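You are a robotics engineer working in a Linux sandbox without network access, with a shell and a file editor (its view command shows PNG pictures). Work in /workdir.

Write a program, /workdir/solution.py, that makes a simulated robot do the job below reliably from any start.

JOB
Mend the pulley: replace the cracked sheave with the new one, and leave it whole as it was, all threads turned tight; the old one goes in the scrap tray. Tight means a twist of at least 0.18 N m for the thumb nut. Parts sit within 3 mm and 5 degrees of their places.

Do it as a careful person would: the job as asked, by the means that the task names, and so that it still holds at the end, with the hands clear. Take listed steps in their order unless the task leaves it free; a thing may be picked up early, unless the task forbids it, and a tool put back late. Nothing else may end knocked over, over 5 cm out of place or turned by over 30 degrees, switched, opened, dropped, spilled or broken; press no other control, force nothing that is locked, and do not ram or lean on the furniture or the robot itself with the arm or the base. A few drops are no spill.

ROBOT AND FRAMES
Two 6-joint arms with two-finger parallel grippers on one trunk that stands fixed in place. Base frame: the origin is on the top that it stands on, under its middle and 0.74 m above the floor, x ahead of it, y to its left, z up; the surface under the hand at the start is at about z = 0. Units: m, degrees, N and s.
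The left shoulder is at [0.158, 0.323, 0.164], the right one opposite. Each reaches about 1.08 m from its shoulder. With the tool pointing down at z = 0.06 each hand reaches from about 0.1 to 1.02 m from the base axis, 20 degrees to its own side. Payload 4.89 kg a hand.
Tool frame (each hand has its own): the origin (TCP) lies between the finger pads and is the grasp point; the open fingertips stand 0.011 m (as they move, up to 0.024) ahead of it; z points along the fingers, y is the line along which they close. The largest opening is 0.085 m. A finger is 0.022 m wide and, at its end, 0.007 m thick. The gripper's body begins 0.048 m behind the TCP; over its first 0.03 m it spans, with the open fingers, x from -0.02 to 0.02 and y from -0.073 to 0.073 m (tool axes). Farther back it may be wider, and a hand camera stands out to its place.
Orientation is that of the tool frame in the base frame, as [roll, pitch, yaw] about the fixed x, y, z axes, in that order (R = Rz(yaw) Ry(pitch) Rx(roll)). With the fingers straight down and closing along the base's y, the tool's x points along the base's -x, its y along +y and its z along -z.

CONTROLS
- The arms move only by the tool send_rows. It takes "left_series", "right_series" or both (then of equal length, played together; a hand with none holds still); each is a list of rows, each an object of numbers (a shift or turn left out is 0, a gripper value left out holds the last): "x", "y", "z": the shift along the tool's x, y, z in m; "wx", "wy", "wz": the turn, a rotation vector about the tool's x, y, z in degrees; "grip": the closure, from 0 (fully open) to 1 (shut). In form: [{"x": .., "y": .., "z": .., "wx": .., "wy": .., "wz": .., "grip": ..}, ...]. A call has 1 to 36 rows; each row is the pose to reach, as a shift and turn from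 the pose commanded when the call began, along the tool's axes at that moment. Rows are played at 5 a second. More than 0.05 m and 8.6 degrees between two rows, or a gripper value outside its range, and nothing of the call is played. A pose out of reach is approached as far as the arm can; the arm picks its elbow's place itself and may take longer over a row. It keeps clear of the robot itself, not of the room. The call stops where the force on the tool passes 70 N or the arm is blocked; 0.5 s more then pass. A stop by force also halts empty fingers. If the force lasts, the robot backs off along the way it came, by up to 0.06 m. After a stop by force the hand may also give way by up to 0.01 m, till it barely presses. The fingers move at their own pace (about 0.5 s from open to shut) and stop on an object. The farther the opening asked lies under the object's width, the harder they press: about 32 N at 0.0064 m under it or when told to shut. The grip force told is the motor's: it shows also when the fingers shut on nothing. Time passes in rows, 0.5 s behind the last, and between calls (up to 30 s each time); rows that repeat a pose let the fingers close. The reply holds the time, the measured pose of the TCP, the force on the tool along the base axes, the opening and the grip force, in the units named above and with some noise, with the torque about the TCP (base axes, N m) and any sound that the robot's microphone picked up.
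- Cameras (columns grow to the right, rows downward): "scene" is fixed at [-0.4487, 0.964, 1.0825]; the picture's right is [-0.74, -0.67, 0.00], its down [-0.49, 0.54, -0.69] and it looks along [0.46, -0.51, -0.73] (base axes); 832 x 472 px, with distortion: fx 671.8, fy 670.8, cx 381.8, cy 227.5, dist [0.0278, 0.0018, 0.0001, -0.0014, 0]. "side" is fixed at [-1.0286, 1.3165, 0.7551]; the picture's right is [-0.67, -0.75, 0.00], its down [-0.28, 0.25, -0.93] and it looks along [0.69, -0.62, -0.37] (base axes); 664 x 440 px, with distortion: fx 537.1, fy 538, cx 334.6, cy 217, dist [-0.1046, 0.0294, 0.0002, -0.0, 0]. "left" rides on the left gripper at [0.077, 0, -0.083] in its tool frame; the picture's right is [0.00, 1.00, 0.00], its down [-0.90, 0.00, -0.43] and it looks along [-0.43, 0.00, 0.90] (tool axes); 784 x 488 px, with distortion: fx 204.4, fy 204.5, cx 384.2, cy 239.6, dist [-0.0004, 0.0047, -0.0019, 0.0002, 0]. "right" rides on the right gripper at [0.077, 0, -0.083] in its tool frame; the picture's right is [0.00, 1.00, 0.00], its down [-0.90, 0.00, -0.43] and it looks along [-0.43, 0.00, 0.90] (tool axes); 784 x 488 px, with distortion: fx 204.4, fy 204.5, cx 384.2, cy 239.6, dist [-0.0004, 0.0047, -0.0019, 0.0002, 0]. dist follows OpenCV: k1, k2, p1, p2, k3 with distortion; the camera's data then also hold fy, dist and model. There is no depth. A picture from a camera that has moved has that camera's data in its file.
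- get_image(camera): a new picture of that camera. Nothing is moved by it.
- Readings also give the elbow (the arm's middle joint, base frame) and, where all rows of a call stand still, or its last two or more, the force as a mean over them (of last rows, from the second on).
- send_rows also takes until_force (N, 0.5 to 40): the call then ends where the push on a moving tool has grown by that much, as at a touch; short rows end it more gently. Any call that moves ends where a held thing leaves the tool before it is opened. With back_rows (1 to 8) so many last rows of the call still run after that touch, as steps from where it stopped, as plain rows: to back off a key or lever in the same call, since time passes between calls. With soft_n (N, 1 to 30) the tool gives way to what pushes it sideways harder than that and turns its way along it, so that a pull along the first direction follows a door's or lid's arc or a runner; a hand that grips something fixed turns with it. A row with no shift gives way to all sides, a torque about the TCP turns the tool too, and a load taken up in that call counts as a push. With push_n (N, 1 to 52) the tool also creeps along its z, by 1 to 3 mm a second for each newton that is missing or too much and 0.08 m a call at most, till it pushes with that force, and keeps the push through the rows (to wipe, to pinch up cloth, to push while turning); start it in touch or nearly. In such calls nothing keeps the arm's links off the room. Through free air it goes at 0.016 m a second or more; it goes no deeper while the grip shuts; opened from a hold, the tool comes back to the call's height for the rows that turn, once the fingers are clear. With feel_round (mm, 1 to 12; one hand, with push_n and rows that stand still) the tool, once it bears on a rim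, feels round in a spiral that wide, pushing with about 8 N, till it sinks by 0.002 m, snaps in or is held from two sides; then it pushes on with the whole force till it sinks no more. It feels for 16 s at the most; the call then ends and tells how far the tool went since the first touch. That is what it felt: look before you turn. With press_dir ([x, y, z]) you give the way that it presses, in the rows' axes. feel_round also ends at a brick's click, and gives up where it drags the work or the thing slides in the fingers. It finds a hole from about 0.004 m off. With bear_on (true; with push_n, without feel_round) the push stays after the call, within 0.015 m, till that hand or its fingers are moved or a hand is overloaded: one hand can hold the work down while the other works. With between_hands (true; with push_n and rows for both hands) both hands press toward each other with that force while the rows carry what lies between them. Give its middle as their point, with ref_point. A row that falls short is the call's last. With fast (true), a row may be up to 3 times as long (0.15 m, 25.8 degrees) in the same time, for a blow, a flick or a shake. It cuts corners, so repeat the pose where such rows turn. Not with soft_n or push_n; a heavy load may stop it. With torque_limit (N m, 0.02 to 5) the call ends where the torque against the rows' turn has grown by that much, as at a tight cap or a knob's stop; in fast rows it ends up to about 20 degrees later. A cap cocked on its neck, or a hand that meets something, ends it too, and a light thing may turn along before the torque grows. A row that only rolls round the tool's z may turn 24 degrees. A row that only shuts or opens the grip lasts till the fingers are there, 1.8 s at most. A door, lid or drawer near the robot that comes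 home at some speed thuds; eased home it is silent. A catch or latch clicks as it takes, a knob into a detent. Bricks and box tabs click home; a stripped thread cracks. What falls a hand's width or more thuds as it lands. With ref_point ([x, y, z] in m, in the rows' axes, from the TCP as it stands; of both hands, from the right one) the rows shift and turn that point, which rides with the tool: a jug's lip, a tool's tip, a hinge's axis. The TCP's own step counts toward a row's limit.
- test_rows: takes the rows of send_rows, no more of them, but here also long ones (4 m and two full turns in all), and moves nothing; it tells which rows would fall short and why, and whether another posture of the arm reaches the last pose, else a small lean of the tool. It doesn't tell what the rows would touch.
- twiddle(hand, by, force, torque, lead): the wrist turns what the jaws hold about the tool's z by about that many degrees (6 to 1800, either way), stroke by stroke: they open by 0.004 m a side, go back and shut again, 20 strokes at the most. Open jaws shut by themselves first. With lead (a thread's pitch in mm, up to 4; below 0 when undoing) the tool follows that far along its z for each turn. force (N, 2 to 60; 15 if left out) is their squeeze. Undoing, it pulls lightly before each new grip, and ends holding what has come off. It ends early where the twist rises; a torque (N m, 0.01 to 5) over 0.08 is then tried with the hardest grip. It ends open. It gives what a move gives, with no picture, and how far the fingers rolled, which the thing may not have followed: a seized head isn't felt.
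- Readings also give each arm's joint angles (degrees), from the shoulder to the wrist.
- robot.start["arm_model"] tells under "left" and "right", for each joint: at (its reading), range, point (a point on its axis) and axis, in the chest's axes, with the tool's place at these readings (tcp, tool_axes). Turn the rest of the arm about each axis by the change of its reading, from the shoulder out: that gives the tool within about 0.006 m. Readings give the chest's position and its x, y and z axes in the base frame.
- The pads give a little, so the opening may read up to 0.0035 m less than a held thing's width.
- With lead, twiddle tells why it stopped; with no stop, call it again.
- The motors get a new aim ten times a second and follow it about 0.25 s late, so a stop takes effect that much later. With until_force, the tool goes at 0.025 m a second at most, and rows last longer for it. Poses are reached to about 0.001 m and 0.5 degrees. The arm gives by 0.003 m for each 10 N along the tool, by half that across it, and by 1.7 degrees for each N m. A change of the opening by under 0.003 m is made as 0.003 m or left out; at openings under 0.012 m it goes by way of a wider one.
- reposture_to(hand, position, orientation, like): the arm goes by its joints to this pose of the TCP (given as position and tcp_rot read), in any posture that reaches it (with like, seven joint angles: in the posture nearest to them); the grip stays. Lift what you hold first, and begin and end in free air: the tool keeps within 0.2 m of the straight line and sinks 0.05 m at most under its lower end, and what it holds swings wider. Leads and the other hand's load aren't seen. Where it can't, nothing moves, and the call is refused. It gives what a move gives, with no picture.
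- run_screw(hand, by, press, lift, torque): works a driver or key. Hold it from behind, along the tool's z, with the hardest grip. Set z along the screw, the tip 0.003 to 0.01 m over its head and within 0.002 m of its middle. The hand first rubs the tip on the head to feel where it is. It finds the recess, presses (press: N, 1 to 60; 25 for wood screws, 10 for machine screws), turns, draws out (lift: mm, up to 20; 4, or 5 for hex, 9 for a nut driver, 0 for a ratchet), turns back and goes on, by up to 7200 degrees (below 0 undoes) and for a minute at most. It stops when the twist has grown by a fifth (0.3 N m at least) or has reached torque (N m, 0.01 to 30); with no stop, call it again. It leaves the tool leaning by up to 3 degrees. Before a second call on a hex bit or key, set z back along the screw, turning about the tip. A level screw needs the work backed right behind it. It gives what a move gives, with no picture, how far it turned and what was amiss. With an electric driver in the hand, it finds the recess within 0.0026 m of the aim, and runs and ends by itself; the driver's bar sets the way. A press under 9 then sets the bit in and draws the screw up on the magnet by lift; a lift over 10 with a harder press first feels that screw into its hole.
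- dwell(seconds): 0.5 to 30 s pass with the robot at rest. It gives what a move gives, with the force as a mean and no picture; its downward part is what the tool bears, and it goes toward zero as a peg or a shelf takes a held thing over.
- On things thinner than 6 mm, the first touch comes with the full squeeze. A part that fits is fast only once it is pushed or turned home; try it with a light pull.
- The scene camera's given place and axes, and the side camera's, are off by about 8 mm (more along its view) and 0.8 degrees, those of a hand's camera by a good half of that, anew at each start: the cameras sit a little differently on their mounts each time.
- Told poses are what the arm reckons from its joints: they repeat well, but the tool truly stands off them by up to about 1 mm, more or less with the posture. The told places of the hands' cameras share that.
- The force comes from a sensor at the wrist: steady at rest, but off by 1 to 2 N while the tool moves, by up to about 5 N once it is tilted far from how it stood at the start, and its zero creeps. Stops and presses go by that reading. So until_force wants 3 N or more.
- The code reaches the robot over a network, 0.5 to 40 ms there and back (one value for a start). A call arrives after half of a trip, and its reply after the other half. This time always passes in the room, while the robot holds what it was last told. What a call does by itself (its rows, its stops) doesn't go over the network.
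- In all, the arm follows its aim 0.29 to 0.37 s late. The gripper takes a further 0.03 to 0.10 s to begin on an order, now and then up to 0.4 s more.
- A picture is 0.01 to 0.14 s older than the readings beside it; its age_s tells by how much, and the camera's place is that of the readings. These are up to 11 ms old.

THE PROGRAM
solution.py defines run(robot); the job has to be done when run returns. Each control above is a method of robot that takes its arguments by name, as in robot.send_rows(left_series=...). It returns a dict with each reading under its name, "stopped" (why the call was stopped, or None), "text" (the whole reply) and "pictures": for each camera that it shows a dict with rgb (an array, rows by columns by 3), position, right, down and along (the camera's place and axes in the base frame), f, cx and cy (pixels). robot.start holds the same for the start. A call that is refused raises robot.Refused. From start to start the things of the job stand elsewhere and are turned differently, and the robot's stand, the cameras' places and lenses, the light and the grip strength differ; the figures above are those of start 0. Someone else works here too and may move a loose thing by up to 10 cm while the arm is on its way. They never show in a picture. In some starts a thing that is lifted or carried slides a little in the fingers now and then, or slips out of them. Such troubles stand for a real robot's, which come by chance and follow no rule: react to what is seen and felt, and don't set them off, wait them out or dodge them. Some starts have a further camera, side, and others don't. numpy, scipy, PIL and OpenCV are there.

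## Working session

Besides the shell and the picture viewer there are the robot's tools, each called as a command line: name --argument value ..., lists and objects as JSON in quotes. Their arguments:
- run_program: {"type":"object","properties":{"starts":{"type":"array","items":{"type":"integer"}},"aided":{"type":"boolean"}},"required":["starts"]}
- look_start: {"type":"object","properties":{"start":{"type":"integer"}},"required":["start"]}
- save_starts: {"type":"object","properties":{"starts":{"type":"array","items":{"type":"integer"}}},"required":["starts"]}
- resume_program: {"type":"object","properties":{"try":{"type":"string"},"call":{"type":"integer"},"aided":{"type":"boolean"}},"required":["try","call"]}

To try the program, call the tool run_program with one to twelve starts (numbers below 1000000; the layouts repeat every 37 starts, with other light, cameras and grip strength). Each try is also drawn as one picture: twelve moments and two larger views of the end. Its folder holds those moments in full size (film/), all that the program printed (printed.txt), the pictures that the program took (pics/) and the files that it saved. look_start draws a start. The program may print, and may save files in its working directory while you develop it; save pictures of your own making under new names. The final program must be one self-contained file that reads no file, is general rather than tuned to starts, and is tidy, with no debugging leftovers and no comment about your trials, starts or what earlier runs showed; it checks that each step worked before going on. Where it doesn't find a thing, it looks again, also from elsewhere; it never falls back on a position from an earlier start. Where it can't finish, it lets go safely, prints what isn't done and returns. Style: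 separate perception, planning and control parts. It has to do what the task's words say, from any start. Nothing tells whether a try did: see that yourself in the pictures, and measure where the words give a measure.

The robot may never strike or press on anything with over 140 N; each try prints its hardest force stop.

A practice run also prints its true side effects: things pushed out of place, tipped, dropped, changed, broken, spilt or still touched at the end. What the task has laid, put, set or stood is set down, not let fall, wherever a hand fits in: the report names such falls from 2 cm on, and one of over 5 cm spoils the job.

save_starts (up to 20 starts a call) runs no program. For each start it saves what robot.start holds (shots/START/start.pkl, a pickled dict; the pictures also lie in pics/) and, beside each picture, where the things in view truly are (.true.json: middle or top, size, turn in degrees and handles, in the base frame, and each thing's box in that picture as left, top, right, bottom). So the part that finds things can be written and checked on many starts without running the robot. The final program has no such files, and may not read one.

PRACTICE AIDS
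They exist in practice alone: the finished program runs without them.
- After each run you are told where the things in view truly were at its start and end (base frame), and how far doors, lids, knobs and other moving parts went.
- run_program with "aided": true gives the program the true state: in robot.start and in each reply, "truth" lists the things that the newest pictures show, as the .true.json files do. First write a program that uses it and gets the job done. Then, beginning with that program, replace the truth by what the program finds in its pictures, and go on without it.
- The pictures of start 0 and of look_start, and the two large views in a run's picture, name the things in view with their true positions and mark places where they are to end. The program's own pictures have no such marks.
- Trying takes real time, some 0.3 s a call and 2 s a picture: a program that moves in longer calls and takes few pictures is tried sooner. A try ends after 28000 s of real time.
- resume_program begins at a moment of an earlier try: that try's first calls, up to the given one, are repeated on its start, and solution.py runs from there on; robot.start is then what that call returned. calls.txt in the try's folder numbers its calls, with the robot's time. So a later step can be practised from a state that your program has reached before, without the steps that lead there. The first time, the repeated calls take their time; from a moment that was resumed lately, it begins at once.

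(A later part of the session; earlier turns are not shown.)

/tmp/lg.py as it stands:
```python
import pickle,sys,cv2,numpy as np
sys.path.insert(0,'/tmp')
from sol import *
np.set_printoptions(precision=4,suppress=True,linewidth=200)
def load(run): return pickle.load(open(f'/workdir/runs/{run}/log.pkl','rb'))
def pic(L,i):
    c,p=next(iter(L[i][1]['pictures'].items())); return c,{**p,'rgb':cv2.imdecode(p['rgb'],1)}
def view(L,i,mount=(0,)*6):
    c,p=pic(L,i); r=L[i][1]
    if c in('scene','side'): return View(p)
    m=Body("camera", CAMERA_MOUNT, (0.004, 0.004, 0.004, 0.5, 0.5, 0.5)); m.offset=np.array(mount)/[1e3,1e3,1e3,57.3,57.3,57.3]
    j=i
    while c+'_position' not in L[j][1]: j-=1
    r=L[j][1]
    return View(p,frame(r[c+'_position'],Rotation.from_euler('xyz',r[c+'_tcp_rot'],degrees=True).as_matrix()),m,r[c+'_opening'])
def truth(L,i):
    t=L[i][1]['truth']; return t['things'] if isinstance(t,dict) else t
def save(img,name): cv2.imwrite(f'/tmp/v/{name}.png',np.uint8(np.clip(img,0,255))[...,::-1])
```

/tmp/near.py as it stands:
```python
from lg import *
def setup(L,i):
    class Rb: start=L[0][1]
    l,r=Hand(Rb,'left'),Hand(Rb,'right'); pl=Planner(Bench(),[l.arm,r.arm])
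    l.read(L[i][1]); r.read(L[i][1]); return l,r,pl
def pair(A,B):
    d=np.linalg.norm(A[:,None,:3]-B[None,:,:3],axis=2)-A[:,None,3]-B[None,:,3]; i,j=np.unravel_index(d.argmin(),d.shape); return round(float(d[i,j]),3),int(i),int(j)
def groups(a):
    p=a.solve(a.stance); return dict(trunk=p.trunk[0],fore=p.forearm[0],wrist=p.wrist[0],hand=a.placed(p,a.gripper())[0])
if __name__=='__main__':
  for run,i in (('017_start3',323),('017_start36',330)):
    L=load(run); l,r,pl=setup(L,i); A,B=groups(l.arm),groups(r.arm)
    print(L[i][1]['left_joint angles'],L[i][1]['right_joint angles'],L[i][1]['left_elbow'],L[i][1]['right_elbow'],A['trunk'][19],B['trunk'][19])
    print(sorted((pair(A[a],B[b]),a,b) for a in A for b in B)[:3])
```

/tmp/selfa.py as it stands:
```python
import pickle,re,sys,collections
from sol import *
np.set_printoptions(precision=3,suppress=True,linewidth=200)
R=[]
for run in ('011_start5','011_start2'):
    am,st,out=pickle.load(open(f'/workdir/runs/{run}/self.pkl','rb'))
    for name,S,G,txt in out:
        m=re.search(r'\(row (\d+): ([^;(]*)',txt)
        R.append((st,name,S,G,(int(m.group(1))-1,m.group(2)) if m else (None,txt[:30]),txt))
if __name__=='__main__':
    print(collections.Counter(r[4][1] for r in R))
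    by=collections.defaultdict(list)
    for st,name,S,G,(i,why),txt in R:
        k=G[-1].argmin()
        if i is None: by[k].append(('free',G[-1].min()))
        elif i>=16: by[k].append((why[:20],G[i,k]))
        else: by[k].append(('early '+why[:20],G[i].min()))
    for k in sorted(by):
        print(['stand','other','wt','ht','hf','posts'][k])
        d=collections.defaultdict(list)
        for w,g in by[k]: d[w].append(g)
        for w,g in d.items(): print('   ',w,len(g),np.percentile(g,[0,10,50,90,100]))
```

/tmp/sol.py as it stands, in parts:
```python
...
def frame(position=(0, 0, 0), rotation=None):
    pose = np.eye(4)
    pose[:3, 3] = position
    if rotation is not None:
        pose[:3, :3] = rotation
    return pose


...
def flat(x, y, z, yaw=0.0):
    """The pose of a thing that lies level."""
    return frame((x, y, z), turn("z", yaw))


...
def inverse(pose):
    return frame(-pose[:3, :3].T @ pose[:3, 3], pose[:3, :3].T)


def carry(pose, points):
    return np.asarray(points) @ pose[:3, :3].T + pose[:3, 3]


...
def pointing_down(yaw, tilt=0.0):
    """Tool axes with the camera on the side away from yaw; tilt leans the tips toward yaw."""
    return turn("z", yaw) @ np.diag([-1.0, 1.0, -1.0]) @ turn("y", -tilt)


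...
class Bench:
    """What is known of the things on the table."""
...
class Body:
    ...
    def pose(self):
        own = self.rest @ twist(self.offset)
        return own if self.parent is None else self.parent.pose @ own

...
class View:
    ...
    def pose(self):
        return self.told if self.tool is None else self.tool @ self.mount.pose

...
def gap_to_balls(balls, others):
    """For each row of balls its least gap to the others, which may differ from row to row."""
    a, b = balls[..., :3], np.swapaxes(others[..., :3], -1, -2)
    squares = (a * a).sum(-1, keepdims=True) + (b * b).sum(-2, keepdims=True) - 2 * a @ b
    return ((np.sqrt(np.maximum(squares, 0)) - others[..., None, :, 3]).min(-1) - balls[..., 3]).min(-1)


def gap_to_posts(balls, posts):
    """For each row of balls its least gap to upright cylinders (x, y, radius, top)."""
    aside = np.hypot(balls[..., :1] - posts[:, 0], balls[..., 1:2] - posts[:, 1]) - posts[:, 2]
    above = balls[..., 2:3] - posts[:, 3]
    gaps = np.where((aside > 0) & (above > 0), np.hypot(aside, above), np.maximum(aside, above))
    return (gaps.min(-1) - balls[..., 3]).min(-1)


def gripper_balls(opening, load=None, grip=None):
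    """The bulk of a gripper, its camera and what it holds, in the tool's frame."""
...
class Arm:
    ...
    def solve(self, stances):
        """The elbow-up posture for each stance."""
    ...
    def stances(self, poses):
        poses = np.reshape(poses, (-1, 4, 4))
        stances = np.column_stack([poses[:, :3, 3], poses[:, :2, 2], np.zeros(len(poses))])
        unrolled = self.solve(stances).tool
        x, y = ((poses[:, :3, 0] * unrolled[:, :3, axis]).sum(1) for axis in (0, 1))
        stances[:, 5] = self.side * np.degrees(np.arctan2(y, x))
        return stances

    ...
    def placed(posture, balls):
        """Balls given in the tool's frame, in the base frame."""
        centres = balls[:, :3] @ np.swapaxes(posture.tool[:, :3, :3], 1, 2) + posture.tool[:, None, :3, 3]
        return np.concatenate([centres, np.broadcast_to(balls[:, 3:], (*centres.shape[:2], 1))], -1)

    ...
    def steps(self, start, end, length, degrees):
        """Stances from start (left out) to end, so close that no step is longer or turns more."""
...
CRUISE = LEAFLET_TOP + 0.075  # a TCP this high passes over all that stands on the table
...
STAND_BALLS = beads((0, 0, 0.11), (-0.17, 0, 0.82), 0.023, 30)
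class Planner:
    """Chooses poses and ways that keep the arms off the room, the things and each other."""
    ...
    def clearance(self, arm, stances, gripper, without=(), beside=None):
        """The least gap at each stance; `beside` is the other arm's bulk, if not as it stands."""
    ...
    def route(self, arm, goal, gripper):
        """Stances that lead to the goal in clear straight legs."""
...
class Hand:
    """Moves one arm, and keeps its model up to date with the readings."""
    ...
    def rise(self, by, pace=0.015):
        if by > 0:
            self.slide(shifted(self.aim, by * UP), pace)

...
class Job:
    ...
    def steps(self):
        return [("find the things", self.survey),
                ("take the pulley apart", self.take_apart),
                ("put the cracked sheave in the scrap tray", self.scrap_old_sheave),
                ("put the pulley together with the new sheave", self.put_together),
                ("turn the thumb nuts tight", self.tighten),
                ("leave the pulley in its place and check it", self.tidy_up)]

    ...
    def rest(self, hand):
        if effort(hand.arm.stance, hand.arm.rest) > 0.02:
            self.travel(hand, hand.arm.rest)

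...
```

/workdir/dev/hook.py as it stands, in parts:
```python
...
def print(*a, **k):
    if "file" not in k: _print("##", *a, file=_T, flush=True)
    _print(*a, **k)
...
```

View /tmp/v/park.png

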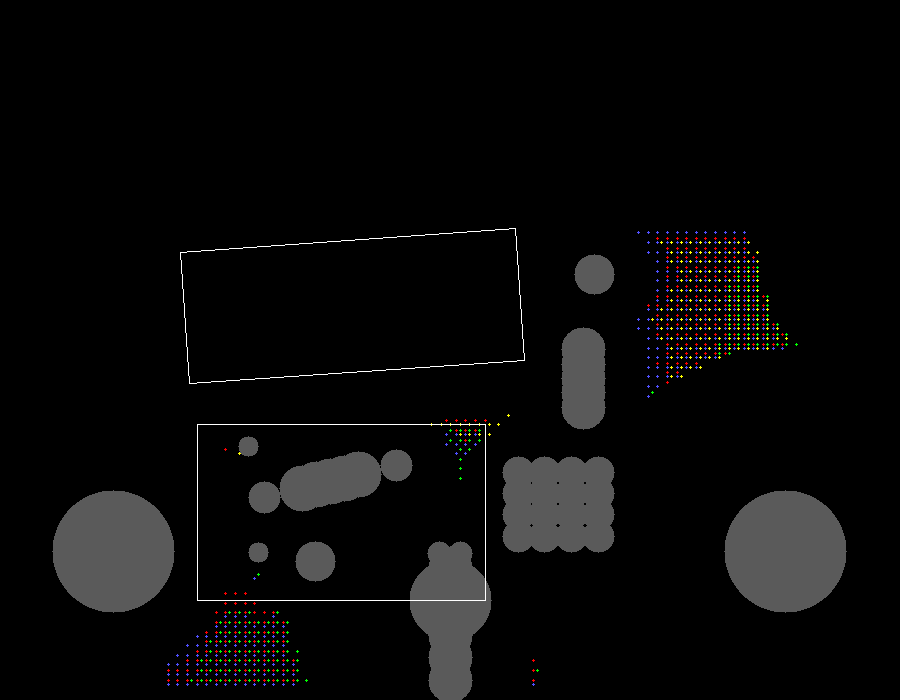

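```bash
cd /workdir && for s in 0 22 28 36; do echo "== $s"; grep -B3 -A2 "Mishap" runs/018_start$s/trace.txt | sed -E 's/STOP stopped in row ([0-9]+) \([a-z ]+\): the force on the tool changed.*/STOP\1f/; s/<(put_together|take_apart|_run_code|_run_module_as_main)//g; s/, /,/g' | cut -c1-330; done
```

```text
== 0
    part [-0.0553  0.4649 -0.0005 89.9881] sheav 0.98/111 e(-4.3 -4.1 -0.5)
    calibrate True [ 4.55 -0.49 -1.31  0.36  0.18 -0.05]
38 l go<travel<hover<reach_for 3 t76 [-0.0547,0.4951,0.0884] q7 136.6 F [0.2,0.8,-0.4] Tz 0.0 op 0.0703  ["left hand out of reach,approached as far as the arm can: row 2 (row 2: the arm would meet the robot's body; short by 0.003 m and 1.0 degrees)"]
## Mishap: the left hand fell short.
39 l open_to<back_off<survey 1 t77 [-0.0547,0.4951,0.0883] q7 136.6 F [0.36,0.74,-0.09] Tz 0.0 op 0.0825  
40 l go<retreat<back_off<survey 2 t78 [-0.0584,0.5204,0.125] q7 134.5 F [0.3,0.3,-0.4] Tz 0.01 op 0.0825  
41 l go<travel<hover<reach_for 4 t80 [-0.0581,0.5205,0.2651] q7 134.4 F [0.0,0.6,0.0] Tz 0.02 op 0.0703  
42 l go<travel<hover<reach_for 16 t83 [-0.0607,0.4904,0.1551] q7 22.2 F [0.2,1.0,0.1] Tz 0.01 op 0.0703  
43 l go<travel<hover<reach_for 8 t86 [-0.0614,0.4777,0.0834] q7 -24.0 F [0.4,0.6,0.1] Tz -0.02 op 0.0703  ["left hand out of reach,approached as far as the arm can: row 7 (row 7: the arm would meet the robot's body; short by 0.004 m and 3.0 degrees)"]
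## Mishap: the left hand fell short.
44 l open_to<back_off<survey 1 t87 [-0.0613,0.4777,0.0834] q7 -23.9 F [0.34,0.59,0.28] Tz -0.02 op 0.0825  
45 l go<retreat<back_off<survey 4 t88 [-0.061,0.4864,0.1277] q7 4.5 F [0.0,0.5,-0.5] Tz 0.01 op 0.0825  
--
55 l shut_on<grasp<take<survey 1 t114 [-0.0666,0.4668,0.024] q7 167.8 F [0.4,-0.87,0.62] Tz 0.07 op 0.0512  
56 l go<slide<rise<take 6 t116 [-0.0665,0.4669,0.069] q7 167.8 F [0.1,-0.5,-0.5] Tz 0.04 op 0.0512  
57 l go<travel<hover<park 12 t117 [-0.0666,0.4668,0.0689] q7 167.8 F [0.3,-0.3,-0.4] Tz 0.02 op 0.0512  ["left hand out of reach,approached as far as the arm can: row 1 (row 1: the arm would meet the robot's body; short by 0.025 m and 7.0 degrees)"]
## Mishap: the left hand fell short.
58 l go<retreat<back_off<survey 1 t118 [-0.0657,0.4674,0.0687] q7 167.9 F [-0.5,-0.2,-0.3] Tz 0.03 op 0.0512  
59 l come_up<back_off<survey 1 t119 [-0.0657,0.4677,0.0716] q7 167.9 F [-0.1,-0.3,-0.6] Tz 0.03 op 0.0512  ["left hand out of reach,approached as far as the arm can: row 1 (row 1: the arm would meet the robot's body; short by 0.008 m and 0.0 degrees)"]
== 22
    sightings new sheave [(0.928,0.194,0.358,90.0)]
    part [ 0.1947  0.3584 -0.0001 87.9271] sheav 0.97/129 e(-0.3 -0.6 -0.1)
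22 r go<travel<hover<reach_for 11 t30 [0.1607,0.2983,0.0693] q7 -166.0 F [-0.7,-0.9,-1.3] Tz -0.01 op 0.0701  ["right hand out of reach,approached as far as the arm can: row 1 (row 1: the arm would meet the robot's body; short by 0.002 m and 5.0 degrees)"]
## Mishap: the right hand fell short.
23 r open_to<back_off<survey 1 t32 [0.1607,0.2983,0.0693] q7 -166.0 F [-0.68,-0.68,-1.27] Tz 0.0 op 0.0819  
24 r go<retreat<back_off<survey 1 t32 [0.1597,0.2966,0.0705] q7 -168.0 F [-1.0,-0.5,-1.5] Tz -0.05 op 0.0819  
--
    part [ 0.1949  0.357   0.0001 87.6967] sheav 0.60/156 e(-0.1 -2.0 0.1)
29 r go<slide<come_down<take 1 t42 [0.1951,0.3495,0.0705] q7 -18.7 F [-0.4,-0.1,-1.1] Tz -0.03 op 0.0701  
30 r lower<come_down<take<survey 12 t44 [0.1945,0.3498,0.0459] q7 -18.6 F [-0.7,-0.4,-1.0] Tz -0.04 op 0.0701  ["right hand out of reach,approached as far as the arm can: row 8 (row 8: the arm would meet the robot's body; short by 0.006 m and 0.0 degrees)"]
## Mishap: the right hand fell short.
31 r open_to<back_off<survey 1 t45 [0.1945,0.3498,0.0459] q7 -18.1 F [-0.34,-0.3,-1.03] Tz -0.01 op 0.0819  
32 r come_up<back_off<survey 1 t46 [0.1946,0.3499,0.0559] q7 -18.1 F [-0.4,0.0,-1.5] Tz -0.05 op 0.0819  
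--
168 r lower<come_down<take 17 t306 [0.1445,0.0234,0.0488] q7 -15.6 F [0.5,0.2,0.2] Tz 0.01 op 0.0739  
169 r shut_on<grasp<take 1 t308 [0.1445,0.0233,0.0487] q7 -15.6 F [0.42,-0.15,0.53] Tz 0.0 op 0.056  
170 r go<slide<rise<take 9 t310 [0.1443,0.0232,0.1126] q7 -15.5 F [0.5,-0.1,0.0] Tz 0.0 op 0.0 STOP stopped in row 9 (right hand): the held thing left the tool; the commanded pose is now the 
## Mishap: the middle plate slipped from the fingers.
171 r go<travel<view_of<fell_home 1 t311 [0.1514,0.0492,0.1313] q7 -12.4 F [0.4,0.2,0.0] Tz 0.0 op 0.0848  
172 PIC right look<view_of<fell_home<find_part
== 28
22 r go<travel<hover<reach_for 12 t41 [0.0151,0.2871,0.1586] q7 55.1 F [0.6,0.3,-0.1] Tz 0.03 op 0.0701  
23 r go<travel<hover<reach_for 11 t44 [0.0091,0.2977,0.0991] q7 -22.7 F [1.1,0.2,0.6] Tz 0.05 op 0.0701  
24 r go<travel<hover<reach_for 1 t45 [0.009,0.2975,0.0917] q7 -22.6 F [0.9,0.4,0.1] Tz 0.04 op 0.0701  ["right hand out of reach,approached as far as the arm can: row 1 (row 1: the arm would meet the robot's body; short by 0.023 m and 0.0 degrees)"]
## Mishap: the right hand fell short.
25 r open_to<back_off<survey 1 t46 [0.009,0.2975,0.0917] q7 -22.6 F [0.76,0.37,0.01] Tz 0.05 op 0.082  
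26 r go<retreat<back_off<survey 1 t47 [0.0096,0.2984,0.0994] q7 -22.6 F [-0.3,0.7,-0.4] Tz -0.02 op 0.082  
27 r come_up<back_off<survey 1 t47 [0.0093,0.2985,0.1087] q7 -22.6 F [1.1,-0.3,-0.4] Tz 0.03 op 0.082  
28 r come_up<back_off<survey 1 t48 [0.0096,0.2981,0.1195] q7 -22.6 F [0.6,0.6,-0.3] Tz 0.02 op 0.082  
29 r go<travel<hover<reach_for 3 t50 [0.0105,0.2961,0.0852] q7 -22.5 F [0.4,0.8,-0.2] Tz 0.05 op 0.0701  ["right hand out of reach,approached as far as the arm can: row 3 (row 3: the arm would meet the robot's body; short by 0.015 m and 3.0 degrees)"]
## Mishap: the right hand fell short.
30 r open_to<back_off<survey 1 t51 [0.0105,0.2961,0.0851] q7 -22.5 F [0.42,0.7,-0.15] Tz 0.06 op 0.082  
31 r go<retreat<back_off<survey 3 t52 [0.0088,0.2979,0.1185] q7 -22.6 F [0.3,-0.1,-0.6] Tz 0.0 op 0.082  
--
172 r go<slide<come_down<take 1 t328 [0.1565,-0.0233,0.0694] q7 -7.2 F [-0.1,0.9,-0.1] Tz -0.01 op 0.0701  
173 r lower<come_down<take 12 t331 [0.1565,-0.0233,0.0253] q7 -7.3 F [0.1,-0.6,0.3] Tz 0.01 op 0.0701  
174 r shut_on<grasp<take 1 t332 [0.1564,-0.0234,0.0267] q7 -7.6 F [-0.97,-0.93,3.58] Tz 0.01 op 0.0  
## Mishap: the fingers didn't shut on the new sheave.
175 r open_to<back_off 1 t333 [0.1564,-0.0235,0.0272] q7 -7.6 F [-0.58,0.18,0.94] Tz 0.01 op 0.012  
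176 r come_up<back_off 1 t334 [0.1561,-0.0236,0.0351] q7 -7.6 F [1.0,-0.7,-0.2] Tz -0.02 op 0.012  
== 36
181 r go<slide<come_down<take 1 t359 [0.1087,0.1807,0.0696] q7 -37.4 F [0.1,1.2,1.5] Tz -0.03 op 0.0699  
182 r lower<come_down<take 12 t362 [0.1081,0.1804,0.0253] q7 -37.3 F [0.1,0.5,1.6] Tz -0.01 op 0.0699  
183 r shut_on<grasp<take 1 t364 [0.1084,0.1805,0.0273] q7 -37.4 F [-0.74,-0.69,5.87] Tz -0.02 op 0.0  
## Mishap: the fingers didn't shut on the new sheave.
184 r open_to<back_off 1 t365 [0.1086,0.1806,0.0278] q7 -37.4 F [0.17,0.92,2.72] Tz -0.03 op 0.0116  
185 r come_up<back_off 1 t366 [0.1082,0.1804,0.0351] q7 -37.4 F [-0.8,0.9,0.2] Tz -0.04 op 0.012  
```

```bash
cd /tmp && cat > /tmp/body.py <<'EOF'
from near import *
import glob,re
for f in sorted(glob.glob('/workdir/runs/01[5-9]_*/trace.txt')+glob.glob('/workdir/runs/02*_*/trace.txt')):
    run=f.split('/')[-2]; ev=[(int(l.split()[0]),l.split()[1],re.search(r'row \d+: ([^;]*); (short by [^)]*)',l)) for l in open(f) if 'out of reach,' in l and l[0].isdigit()]
    if not ev: continue
    L=load(run)
    for i,h,m in ev:
        if not m or 'body' not in m[1]: continue
        l,r,pl=setup(L,i); a=(l if h=='l' else r).arm; G=groups(a); O=groups(a.other)
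        res=[]
        for g in ('fore','wrist','hand'):
            res+=[(pair(G[g],O['trunk']),g,'othertrunk'),(pair(G[g],STAND_BALLS),g,'stand')]
            if g!='fore': res.append((pair(G[g][4*(g=='wrist'):],G['trunk']),g,'owntrunk'))
            res.append(((round(float(gap_to_posts(G[g][None],pl.fixed_posts)[0]),3),0,0),g,'posts'))
        res.append((pair(G['trunk'][4:],STAND_BALLS),'trunk','stand'))
        print(run,i,h,m[2][9:],'op',a.opening,'sh',l.arm.shoulder[:2].round(3),'tcp',a.stance[:3].round(3),sorted(res)[:3])
EOF
python3 body.py
```

```text
018_start0 38 l 0.003 m and 1.0 degrees op 0.0703 sh [0.06 0.42] tcp [-0.055  0.495  0.088] [((0.035, 10, 5), 'hand', 'owntrunk'), ((0.057, 0, 0), 'hand', 'posts'), ((0.07, 8, 5), 'wrist', 'owntrunk')]
018_start0 43 l 0.004 m and 3.0 degrees op 0.0703 sh [0.06 0.42] tcp [-0.061  0.478  0.083] [((0.039, 8, 0), 'hand', 'owntrunk'), ((0.05, 0, 0), 'hand', 'posts'), ((0.087, 8, 5), 'wrist', 'owntrunk')]
018_start0 57 l 0.025 m and 7.0 degrees op 0.0512 sh [0.06 0.42] tcp [-0.067  0.467  0.069] [((0.04, 6, 0), 'hand', 'owntrunk'), ((0.042, 0, 0), 'hand', 'posts'), ((0.08, 8, 6), 'wrist', 'owntrunk')]
018_start0 59 l 0.008 m and 0.0 degrees op 0.0512 sh [0.06 0.42] tcp [-0.066  0.468  0.072] [((0.04, 6, 0), 'hand', 'owntrunk'), ((0.044, 0, 0), 'hand', 'posts'), ((0.079, 8, 6), 'wrist', 'owntrunk')]
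018_start22 22 r 0.002 m and 5.0 degrees op 0.0701 sh [0.06 0.42] tcp [0.161 0.298 0.069] [((0.038, 5, 1), 'hand', 'othertrunk'), ((0.047, 0, 0), 'hand', 'posts'), ((0.066, 4, 4), 'wrist', 'stand')]
018_start22 30 r 0.006 m and 0.0 degrees op 0.0701 sh [0.06 0.42] tcp [0.194 0.35  0.046] [((0.031, 0, 0), 'hand', 'posts'), ((0.035, 11, 0), 'hand', 'othertrunk'), ((0.062, 15, 14), 'trunk', 'stand')]
018_start28 24 r 0.023 m and 0.0 degrees op 0.0701 sh [0.06 0.42] tcp [0.009 0.298 0.092] [((0.033, 1, 3), 'hand', 'othertrunk'), ((0.05, 12, 3), 'wrist', 'othertrunk'), ((0.055, 0, 0), 'hand', 'posts')]
018_start28 29 r 0.015 m and 3.0 degrees op 0.0701 sh [0.06 0.42] tcp [0.01  0.296 0.085] [((0.035, 6, 0), 'hand', 'othertrunk'), ((0.043, 4, 6), 'wrist', 'stand'), ((0.05, 0, 0), 'hand', 'posts')]
```

```bash
ls -t /tmp/*.py /workdir/dev | head -30; ls /workdir/runs | tail -32 | tr '\n' ' '; grep -l test_rows /tmp/*.py /workdir/dev/* 2>/dev/null
```

```text
/tmp/body.py
/tmp/park.py
/tmp/cal.py
/tmp/sol.py
/tmp/pm.py
/tmp/tray.py
/tmp/mock.py
/tmp/wall.py
/tmp/moved.py
/tmp/near.py
/tmp/lg.py
/tmp/selfb.py
/tmp/selfa.py
/tmp/ed.py
/tmp/edge.py
/tmp/dbg.py
/tmp/tk.py
/tmp/lay.py
/tmp/t5.py
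/tmp/ds.py
/tmp/t4.py
/tmp/t3.py
/tmp/t2.py
/tmp/t1.py
/tmp/fk2.py
/tmp/fk.py
/tmp/pole.py
/tmp/cams.py
/tmp/mont.py
/tmp/list.py
010_start5 011_start2 011_start5 012_start2 013_start2 014_start2 015_start2 016_start10 017_start0 017_start1 017_start15 017_start17 017_start2 017_start21 017_start22 017_start3 017_start30 017_start36 017_start5 017_start6 018_start0 018_start1 018_start13 018_start16 018_start22 018_start25 018_start27 018_start28 018_start3 018_start30 018_start32 018_start36 /workdir/dev/e1.py
```

```bash
cat /workdir/dev/e1.py; cat /tmp/selfb.py | head -40; cat /workdir/build.sh; cat /tmp/ed.py; python3 - <<'EOF'
import pickle,numpy as np
L=pickle.load(open('/tmp/lay.pkl','rb'))
for i in range(37): 
    s=np.array(L[i]['spare']); print(i,s.round(3),round(float(np.hypot(*(s-(0.06,0.42)))),3),end=' | ')
EOF
```

```text
def run(robot):
    x=X(robot)
    print(robot.start.get('truth'))
    c=np.array(truth(robot.start,'outer cheek')[0]['centre']); yaw=truth(robot.start,'outer cheek')[0]['yaw']
    p,R=x.pose('left')
    x.move('left',[0.35,0.65,0.35]); x.show('left')
    rep=x.move('right',[c[0],c[1],0.30],down(0)); print(rep['text']); print(rep.keys()); print({k:v['rgb'].shape for k,v in rep.get('pictures',{}).items()})
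    rep=x.pic('right'); print(rep['text']); print(rep.keys()); print(rep.get('truth'))
    for z,yw in ((0.2,0),(0.12,0),(0.12,45),(0.12,yaw+180),(0.095,yaw+180),(0.12,-45),(0.12,yaw)):
        x.move('right',[c[0],c[1],z],down(yw),hold=2); x.show('right'); x.pic('right'); x.show('right')
    x.move('right',[c[0],c[1],0.12],down(yaw+90),hold=2)
    x.move('right',[c[0]+0.06,c[1],0.11],down(yaw+90),hold=2); x.pic('right')
    x.move('right',[c[0]-0.02,c[1],0.11],down(yaw+90,-30),hold=2); x.pic('right');x.show('right')
    x.move('right',[c[0]-0.02,c[1],0.11],down(yaw+90,30),hold=2); x.pic('right');x.show('right')
    x.pic('scene'); x.pic('side')
    print(robot.test_rows(right_series=[{'x':0.35,'y':-0.15,'z':0.0}])['text'])
    x.save()
from selfa import *
rows=[]
for st,name,S,G,(i,why),txt in R:
    if i is None or i<16 or 'meet' not in why: continue
    st=dict(st,pictures={})
    class Rb: start=st
    l,r=Hand(Rb,'left'),Hand(Rb,'right'); pl=Planner(Bench(),[l.arm,r.arm])
    a=(l if name=='left' else r).arm
    s=(S[i]+S[i-1])/2
    p=a.solve(s); hand=a.placed(p,a.gripper())[0]
    groups=dict(trunk=p.trunk[0],fore=p.forearm[0],wrist=p.wrist[0],hand=hand,stand=STAND_BALLS,other=a.other.bulk(a.other.stance,a.other.gripper()))
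    def pair(A,B):
        d=np.linalg.norm(A[:,None,:3]-B[None,:,:3],axis=2)-A[:,None,3]-B[None,:,3]; i,j=np.unravel_index(d.argmin(),d.shape); return d[i,j],i,j
    c=[(*pair(groups['hand'],groups['trunk']),'hand','trunk'),(*pair(groups['wrist'][4:],groups['trunk']),'wrist4','trunk')]
    for g in ('trunk','fore','wrist','hand'):
        for o in ('stand','other'): c.append((*pair(groups[g],groups[o]),g,o))
    c.append((G[i,5],0,0,'hand','posts'))
    rows.append((min(c),why[22:30],p.joints[0].round(0)))
by=collections.defaultdict(list)
for (d,i,j,g,o),why,q in rows: by[(g,o,int(i),why)].append((round(d*1000),int(j)))
for k in sorted(by): print(k,sorted(by[k]))
#!/bin/bash
cd /workdir/src
cat $(ls [a-e]_*.py) > /tmp/sol.py
if [ "$1" = dev ]; then cat /tmp/sol.py ../dev/hook.py > ../solution.py; fi
if [ "$1" = final ]; then cp /tmp/sol.py ../solution.py; fi
def sub(p,*pairs):
    p='/workdir/src/'+{'a':'a_base','b':'b_vision','c':'c_plan','d':'d_control','e':'e_task'}[p]+'.py'
    s=open(p).read()
    for a,b in pairs:
        assert s.count(a)==1,(s.count(a),a)
        s=s.replace(a,b)
    open(p,'w').write(s)
def between(p,start,end,new):
    p='/workdir/src/'+{'a':'a_base','b':'b_vision','c':'c_plan','d':'d_control','e':'e_task'}[p]+'.py'
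    s=open(p).read(); assert s.count(start)==1,(s.count(start),start)
    i=s.index(start); j=len(s) if end is None else s.index(end,i+1)
    open(p,'w').write(s[:i]+new+s[j:])
0 [-0.051  0.469] 0.121 | 1 [-0.072  0.277] 0.195 | 2 [0.079 0.196] 0.225 | 3 [0.248 0.43 ] 0.188 | 4 [0.225 0.416] 0.165 | 5 [0.2   0.487] 0.155 | 6 [0.218 0.52 ] 0.187 | 7 [0.261 0.428] 0.201 | 8 [0.346 0.439] 0.287 | 9 [0.384 0.408] 0.324 | 10 [0.337 0.423] 0.277 | 11 [0.314 0.42 ] 0.254 | 12 [0.085 0.276] 0.146 | 13 [0.16  0.522] 0.143 | 14 [0.252 0.344] 0.206 | 15 [0.028 0.231] 0.192 | 16 [0.176 0.366] 0.128 | 17 [0.183 0.394] 0.126 | 18 [0.035 0.242] 0.18 | 19 [0.258 0.352] 0.209 | 20 [0.376 0.48 ] 0.322 | 21 [0.265 0.395] 0.207 | 22 [0.195 0.359] 0.148 | 23 [0.314 0.408] 0.254 | 24 [0.265 0.406] 0.205 | 25 [0.251 0.505] 0.209 | 26 [0.307 0.365] 0.253 | 27 [0.202 0.399] 0.144 | 28 [0.009 0.302] 0.129 | 29 [0.251 0.437] 0.192 | 30 [-0.076  0.44 ] 0.137 | 31 [0.288 0.367] 0.234 | 32 [0.204 0.45 ] 0.147 | 33 [0.306 0.429] 0.246 | 34 [0.322 0.392] 0.263 | 35 [0.156 0.302] 0.152 | 36 [0.225 0.417] 0.165 | 
```

```bash
cd /workdir && cat /tmp/selfa.py | head -20 && cat > dev/probe.py <<'EOF'

import pickle
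def run(robot):
    job=Job(robot); pl=job.planner; rng=np.random.default_rng(1); out=[]
    for h in job.hands: h.rise(CRUISE-h.pose[2,3],0.03)
    job.rest(job.left); job.rest(job.right)
    col=job.left.arm.shoulder
    pl.bench.mat=flat(1,1,0); pl.bench.leaflet=flat(2,0,0); pl.bench.walls=(2,-2)
    n=0
    while n<420:
        hand=job.hands[n%2]; arm=hand.arm
        phi=rng.uniform(-180,180) if hand is job.left else rng.uniform(-150,50)
        z=rng.choice([0.025,0.045,0.07,0.1]); tilt=rng.choice([0,0,0,15,-15,30,-30,45,-45]); yaw=rng.uniform(0,360); op=rng.choice([0.051,0.07,0.085])
        rs=np.arange(0.3,0.06,-0.003); d=np.array([np.cos(np.radians(phi)),np.sin(np.radians(phi)),0])
        poses=[frame((*(col+r*d)[:2],z),pointing_down(yaw,tilt)) for r in rs]
        S=arm.stances(poses); G=gripper_balls(op); p=arm.solve(S); H=arm.placed(p,G)
        column=job.left.arm.solve(job.left.arm.stance).trunk[0,:4]
        g=gap_to_balls(H,column); k=int(np.argmax(g<0.062))
        if k==0 or k+18>len(S): continue
        c=pl.clearance(arm,S[k:k+12],G)
        if c[0]<0.02 or not p.sound[k:k+18].all() or np.ptp(S[k:k+18,5])>90: continue
        way=pl.route(arm,S[k],G)
        if way is None: continue
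        lead=[]; at=arm.stance
        for w in way: lead+=list(arm.steps(at,w,0.15,25)); at=w
        if len(lead)>18: continue
        T=list(arm.solve(np.array(lead)).tool)+poses[k+1:k+18]
        ch=[inverse(hand.aim)@t for t in T]
        rows=[dict(zip(("x","y","z","wx","wy","wz"),map(float,np.append(c[:3,3],Rotation.from_matrix(c[:3,:3]).as_rotvec(degrees=True)))),grip=float(1-op/0.085)) for c in ch]
        try: txt=robot.test_rows(**{hand.name+'_series':rows})['text']
        except robot.Refused as e: txt='REF '+str(e)
        out.append((hand.name,op,len(lead),S[k:k+18],txt,(phi,z,tilt,yaw))); n+=1
    pickle.dump((dict(robot.start,pictures={}),out,job.left.arm.stance,job.right.arm.stance),open('probe.pkl','wb'))
    print(out[0][4][:600])
EOF
./build.sh && cat /tmp/sol.py dev/probe.py > solution.py
```

```text
import pickle,re,sys,collections
from sol import *
np.set_printoptions(precision=3,suppress=True,linewidth=200)
R=[]
for run in ('011_start5','011_start2'):
    am,st,out=pickle.load(open(f'/workdir/runs/{run}/self.pkl','rb'))
    for name,S,G,txt in out:
        m=re.search(r'\(row (\d+): ([^;(]*)',txt)
        R.append((st,name,S,G,(int(m.group(1))-1,m.group(2)) if m else (None,txt[:30]),txt))
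if __name__=='__main__':
    print(collections.Counter(r[4][1] for r in R))
    by=collections.defaultdict(list)
    for st,name,S,G,(i,why),txt in R:
        k=G[-1].argmin()
        if i is None: by[k].append(('free',G[-1].min()))
        elif i>=16: by[k].append((why[:20],G[i,k]))
        else: by[k].append(('early '+why[:20],G[i].min()))
    for k in sorted(by):
        print(['stand','other','wt','ht','hf','posts'][k])
        d=collections.defaultdict(list)
```

run_program --starts '[10]' --aided true

```text
start 10: the program ran to its end; ended at 158 s after 423 calls; force stops 0; side effects: none; picture: runs/019_start10/film.png
truly, at the start (base frame, m): pulley shell middle [0.293, 0.138, 0.037], turned -74.0 degrees; sheave middle [0.337, 0.423, 0.007], turned 122.0 degrees; middle plate middle [0.299, 0.118, 0.039], turned -74.0 degrees; sheave middle [0.299, 0.118, 0.043], turned -74.0 degrees; outer cheek middle [0.299, 0.118, 0.055], turned -74.0 degrees; thumb nut middle [0.286, 0.162, 0.066], turned -74.0 degrees; thumb nut middle [0.312, 0.074, 0.066], turned -74.0 degrees; cracked sheave middle [0.299, 0.118, 0.019], turned -74.0 degrees; scrap top [0.317, -0.14, 0.004], turned -90.0 degrees; leaflet middle [0.57, 0.08, 0.133], turned -93.0 degrees; scrap tray middle [0.317, -0.14, 0.015], turned -90.0 degrees
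truly, at the end (base frame, m): pulley shell middle [0.293, 0.138, 0.037], turned -74.0 degrees; sheave middle [0.337, 0.423, 0.007], turned 122.0 degrees; middle plate middle [0.299, 0.118, 0.039], turned -74.0 degrees; sheave middle [0.299, 0.118, 0.043], turned -74.0 degrees; outer cheek middle [0.299, 0.118, 0.055], turned -74.0 degrees; thumb nut middle [0.286, 0.162, 0.066], turned -74.0 degrees; thumb nut middle [0.312, 0.074, 0.066], turned -74.0 degrees; cracked sheave middle [0.299, 0.118, 0.019], turned -74.0 degrees; scrap top [0.317, -0.14, 0.004], turned -90.0 degrees; scrap tray middle [0.317, -0.14, 0.015], turned -90.0 degrees; leaflet middle [0.57, 0.08, 0.133], turned -93.0 degrees
left hand would fall short: row 9, 10, 11, 12, 13, 14, 15, 16, 17, 18, 19, 20, 21, 22, 23, 24, 25, 26, 27, 28, 29, 30, 31, 32 (row 9: joint 6 at its end (1 is at the shoulder); short by 0.035 m and 135.0 degrees; no clear posture reaches the last pose from here)
```

```bash
cd /tmp && cat > pr.py <<'EOF'
import pickle,re,sys,collections
from sol import *
np.set_printoptions(precision=3,suppress=True,linewidth=200)
st,out,ls,rs=pickle.load(open('/workdir/runs/019_start10/probe.pkl','rb'))
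class Rb: start=st
l,r=Hand(Rb,'left'),Hand(Rb,'right'); pl=Planner(Bench(),[l.arm,r.arm]); l.arm.stance=ls; r.arm.stance=rs
def pair(A,B):
    d=np.linalg.norm(A[:,None,:3]-B[None,:,:3],axis=2)-A[:,None,3]-B[None,:,3]; i,j=np.unravel_index(d.argmin(),d.shape); return round(float(d[i,j]),3),int(i),int(j)
D=[];C=collections.Counter()
for name,op,nl,S,txt,meta in out:
    m=re.search(r'\(row (\d+): ([^;(]*)',txt)
    if not m: C['free']+=1; D.append((name,op,S[-1],meta,'free')); continue
    i=int(m[1])-nl
    C[(i>0,m[2][:32])]+=1
    if i>0 and 'body' in m[2]: D.append((name,op,(S[i]+S[i-1])/2,meta,'hit'))
if __name__=='__main__':
    print(C)
    by=collections.defaultdict(list)
    for name,op,s,meta,k in D:
        a=(l if name=='left' else r).arm; p=a.solve(s); H=a.placed(p,gripper_balls(op))[0]
        T=p.trunk[0] if name=='left' else l.arm.solve(ls).trunk[0]
        d,i,j=pair(H,T); 
        by[(k,i if i<4 else 4+(i-4)%6,min(j,4))].append(round(d*1000))
    for k in sorted(by): print(k,sorted(by[k]))
EOF
python3 pr.py
```

```text
Counter({(True, "the arm would meet the robot's b"): 214, 'free': 79, (False, 'joint 6 at its end '): 65, (False, "the arm would meet the robot's b"): 33, (True, 'the arm would meet the other arm'): 27, (False, 'the arm would meet the other arm'): 1, (False, "the arm can't take that pose fro"): 1})
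('free', 1, 2) [9, 9, 10, 10, 11, 11, 12]
('free', 1, 3) [8, 9, 9, 10, 10, 10, 10, 10, 10, 10, 10, 10, 11, 11, 11, 12]
('free', 2, 1) [9, 9, 9, 10, 12, 14, 14, 14, 15]
('free', 2, 2) [8, 9, 10, 10, 10, 10, 10, 11, 12, 13, 14, 15, 16]
('free', 2, 3) [9, 9, 10, 10, 11, 12, 12, 14, 17]
('free', 2, 4) [-5, -3, 4, 4, 7, 8, 8]
('free', 4, 1) [11, 13]
('free', 4, 2) [9, 10, 11, 11, 12, 13]
('free', 6, 1) [9, 10, 11, 11, 11, 12, 12, 13]
('free', 8, 1) [10, 11]
('hit', 1, 1) [18]
('hit', 1, 2) [13, 13, 14, 21, 21, 24]
('hit', 1, 3) [17, 24]
('hit', 1, 4) [13, 16, 22, 28, 30]
('hit', 2, 0) [22]
('hit', 2, 1) [26]
('hit', 2, 2) [18, 20, 24, 27, 31]
('hit', 2, 3) [15, 23, 23, 23, 23, 31]
('hit', 2, 4) [4, 5, 5, 8, 8, 9, 11, 13, 14, 15, 15, 15, 19, 20, 20, 22, 22, 27, 30, 30]
('hit', 4, 0) [30, 32, 32, 34, 40, 40, 41, 41, 41, 42, 43, 45, 48]
('hit', 4, 1) [18, 19, 20, 23, 23, 23, 24, 24, 25, 25, 25, 27, 27, 28, 28, 31, 31, 32, 33, 34, 35, 35, 36, 37, 37, 38, 39, 39, 40, 44, 44, 45, 45]
('hit', 4, 2) [14, 18, 18, 19, 20, 23, 24, 24, 26]
('hit', 4, 4) [13, 13, 15, 16, 17, 19, 20, 23, 23, 24, 25, 26, 26, 27, 27, 28, 28, 28, 29, 29, 30, 32, 34, 35, 36, 37]
('hit', 5, 0) [20, 27, 28, 34, 35, 37, 39, 41]
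('hit', 5, 1) [15, 22, 22, 23, 29, 38]
('hit', 5, 4) [16, 17, 20, 21, 24, 24, 25, 25, 26, 26, 27]
('hit', 6, 0) [18, 19, 23, 23, 23, 23, 23, 24, 26, 26, 26, 27, 28, 29, 30, 30, 31, 32, 32, 33, 33, 34, 35, 35, 35, 36, 36, 36, 37, 38, 38, 38, 38, 39, 39, 39, 41, 41, 43, 47]
('hit', 8, 0) [24, 28, 29, 29, 30, 31, 32, 33, 33, 33, 34, 35, 35, 36, 38, 38, 41, 42]
('hit', 8, 1) [11, 15, 19]
```

```bash
cd /tmp && cat > pr2.py <<'EOF'
from pr import *
col=l.arm.shoulder
img=np.full((700,1400,3),255,np.uint8)
for name,op,s,meta,k in D:
    phi,z,tilt,yaw=meta
    if tilt or name!='right' and 0: continue
    a=(l if name=='left' else r).arm; T=a.pose(s); c=carry(inverse(T),(col[0],col[1],z))
    p=a.solve(s); H=a.placed(p,gripper_balls(op))[0]; TT=p.trunk[0] if name=='left' else l.arm.solve(ls).trunk[0]
    if pair(H,TT)[2]>3: continue
    colr={0.025:(255,0,0),0.045:(0,160,0),0.07:(0,0,255),0.1:(200,0,200)}[z]
    P=(int(700+abs(c[1])*2000*(1 if name=='right' else -1)),int(380-c[0]*1700))
    cv2.circle(img,P,{0.051:3,0.07:5,0.085:8}[op],colr,-1 if k=='hit' else 1)
for rad in (0.1,0.12,0.14,0.16,0.18): cv2.ellipse(img,(700,380),(int(rad*2000),int(rad*1700)),0,0,360,(180,180,180))
cv2.imwrite('/tmp/v/pr.png',img[...,::-1])
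EOF
python3 pr2.py
```

```text
(no output)
```

View /tmp/v/pr.png

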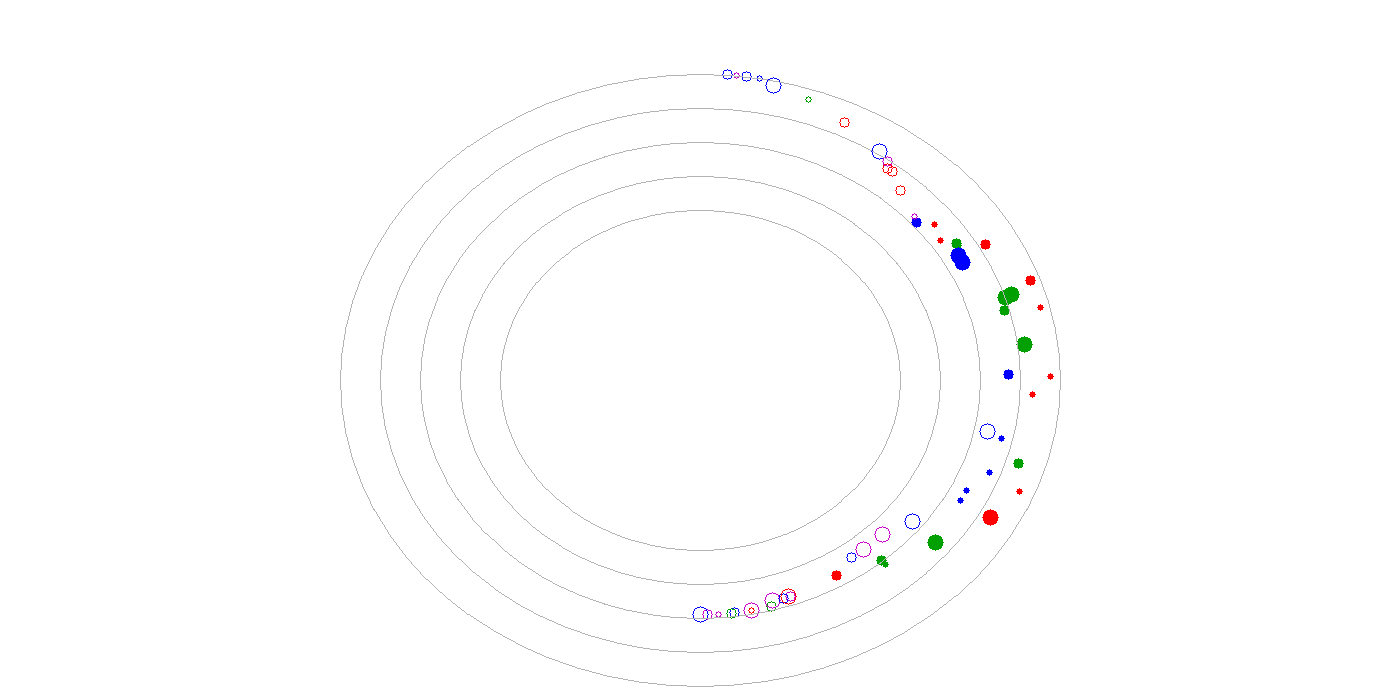

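```bash
cd /tmp && cat > pr3.py <<'EOF'
from pr import *
from scipy.optimize import least_squares
col=l.arm.shoulder; print(col)
G=gripper_balls(0.085)
by=collections.defaultdict(list); E=[]
for name,op,s,meta,k in D:
    a=(l if name=='left' else r).arm; p=a.solve(s); H=a.placed(p,G)[0]
    T=p.trunk[0] if name=='left' else l.arm.solve(ls).trunk[0]
    T=np.vstack([[(*col[:2],0.02,0.066)],T])
    E.append((k,H,T,p.wrist[0],name))
    d,i,j=pair(H,T); by[(k,i if i<4 else 4+(i-4)%6,min(j,5))].append(round(d*1000))
for k in sorted(by): print(k,sorted(by[k]))
def gap(x,H,T):
    T=T.copy(); T[:5,3]+=x[:5]; T[5:,3]+=x[5]; H=H.copy(); H[:,3]+=np.r_[x[6:10],x[10:16],x[10:16]]
    return (np.linalg.norm(H[:,None,:3]-T[None,:,:3],axis=2)-H[:,None,3]-T[None,:,3]).min()
def res(x): return np.r_[[(g if g>0 else .4*g) if k=='hit' else min(g,0)*.4 for k,H,T,W,n in E for g in [gap(x,H,T)]],x[6:]*.3]
x=least_squares(res,np.r_[[.02]*6,[0]*10],x_scale=.01,loss='soft_l1',f_scale=.004).x; print((x*1000).round())
print(np.percentile([gap(x,H,T) for k,H,T,W,n in E if k=='hit'],[0,5,25,50,75,95,100])*1000,np.percentile([gap(x,H,T) for k,H,T,W,n in E if k=='free'],[0,5,25,50])*1000)
EOF
python3 pr3.py
```

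```text
[0.06  0.42  0.164]
('free', 1, 3) [9, 9, 10, 10, 11, 11, 12]
('free', 1, 4) [8, 9, 9, 10, 10, 10, 10, 10, 10, 10, 10, 11, 11, 11, 12]
('free', 2, 2) [9, 9, 9, 10, 12, 14, 14, 14, 15]
('free', 2, 3) [8, 9, 10, 10, 10, 10, 10, 11, 12, 13, 14, 15, 16]
('free', 2, 4) [9, 9, 10, 10, 11, 12, 12, 14, 17]
('free', 2, 5) [-5, -3, 4, 4, 7, 8, 8]
('free', 4, 2) [11, 13]
('free', 4, 3) [8, 9, 10, 11, 12, 13]
('free', 5, 5) [10]
('free', 6, 2) [6, 7, 9, 10, 10, 11, 16, 20]
('free', 8, 2) [8, 11]
('hit', 1, 2) [18]
('hit', 1, 3) [13, 13, 14, 21, 21, 24]
('hit', 1, 4) [17, 24, 27]
('hit', 1, 5) [13, 16, 28]
('hit', 2, 1) [22]
('hit', 2, 3) [18, 20, 24, 27, 31]
('hit', 2, 4) [15, 23, 23, 23, 31]
('hit', 2, 5) [4, 5, 5, 8, 8, 9, 11, 13, 14, 15, 15, 15, 19, 20, 20, 22, 22, 27, 30, 30]
('hit', 4, 1) [29, 32, 32, 34, 35, 35, 38]
('hit', 4, 2) [14, 14, 20, 20, 23, 23, 23, 23, 24, 24, 25, 26, 26, 27, 28, 28, 28, 30, 30, 31, 33, 34, 34, 35, 37, 37, 39, 39, 41]
('hit', 4, 3) [14, 15, 17, 17, 18, 19, 19, 20]
('hit', 4, 5) [6, 11, 12, 13, 13, 16, 18, 20, 20, 21, 21, 21, 22, 22, 22, 23, 23, 23, 24, 25, 26, 30, 30, 31, 34, 34, 35]
('hit', 5, 1) [20, 21, 22, 23, 24, 26, 34, 34, 34, 35, 36, 36, 36, 39, 39]
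('hit', 5, 2) [11, 15, 15, 21, 26, 29]
('hit', 5, 3) [17]
('hit', 5, 5) [16, 17, 19, 20, 20, 21, 21, 22, 22, 22, 23, 23, 24, 30]
('hit', 6, 0) [26]
('hit', 6, 1) [24, 25, 26, 26, 27, 28, 28, 28, 29, 30, 30, 30, 31, 31, 32, 32, 32, 32, 35, 35, 35, 35, 35, 35, 36, 36, 36, 36, 37, 37, 37, 38, 38, 38, 38, 39, 39, 39, 41]
('hit', 6, 2) [13]
('hit', 8, 0) [23, 25, 26, 26, 27, 27]
('hit', 8, 1) [24, 28, 28, 31, 31, 32, 34, 36, 37, 37, 38, 38, 40]
('hit', 8, 2) [11, 11, 15]
[ 21.  30.  -8.   1.   9.  19.   0.  -3. -10.   0.   6.  -5.   5.   0.   6.   0.]
[-18.483 -11.511  -5.166  -1.732   0.856   3.689  11.294] [-21.69  -17.881  -5.023   2.294]
```

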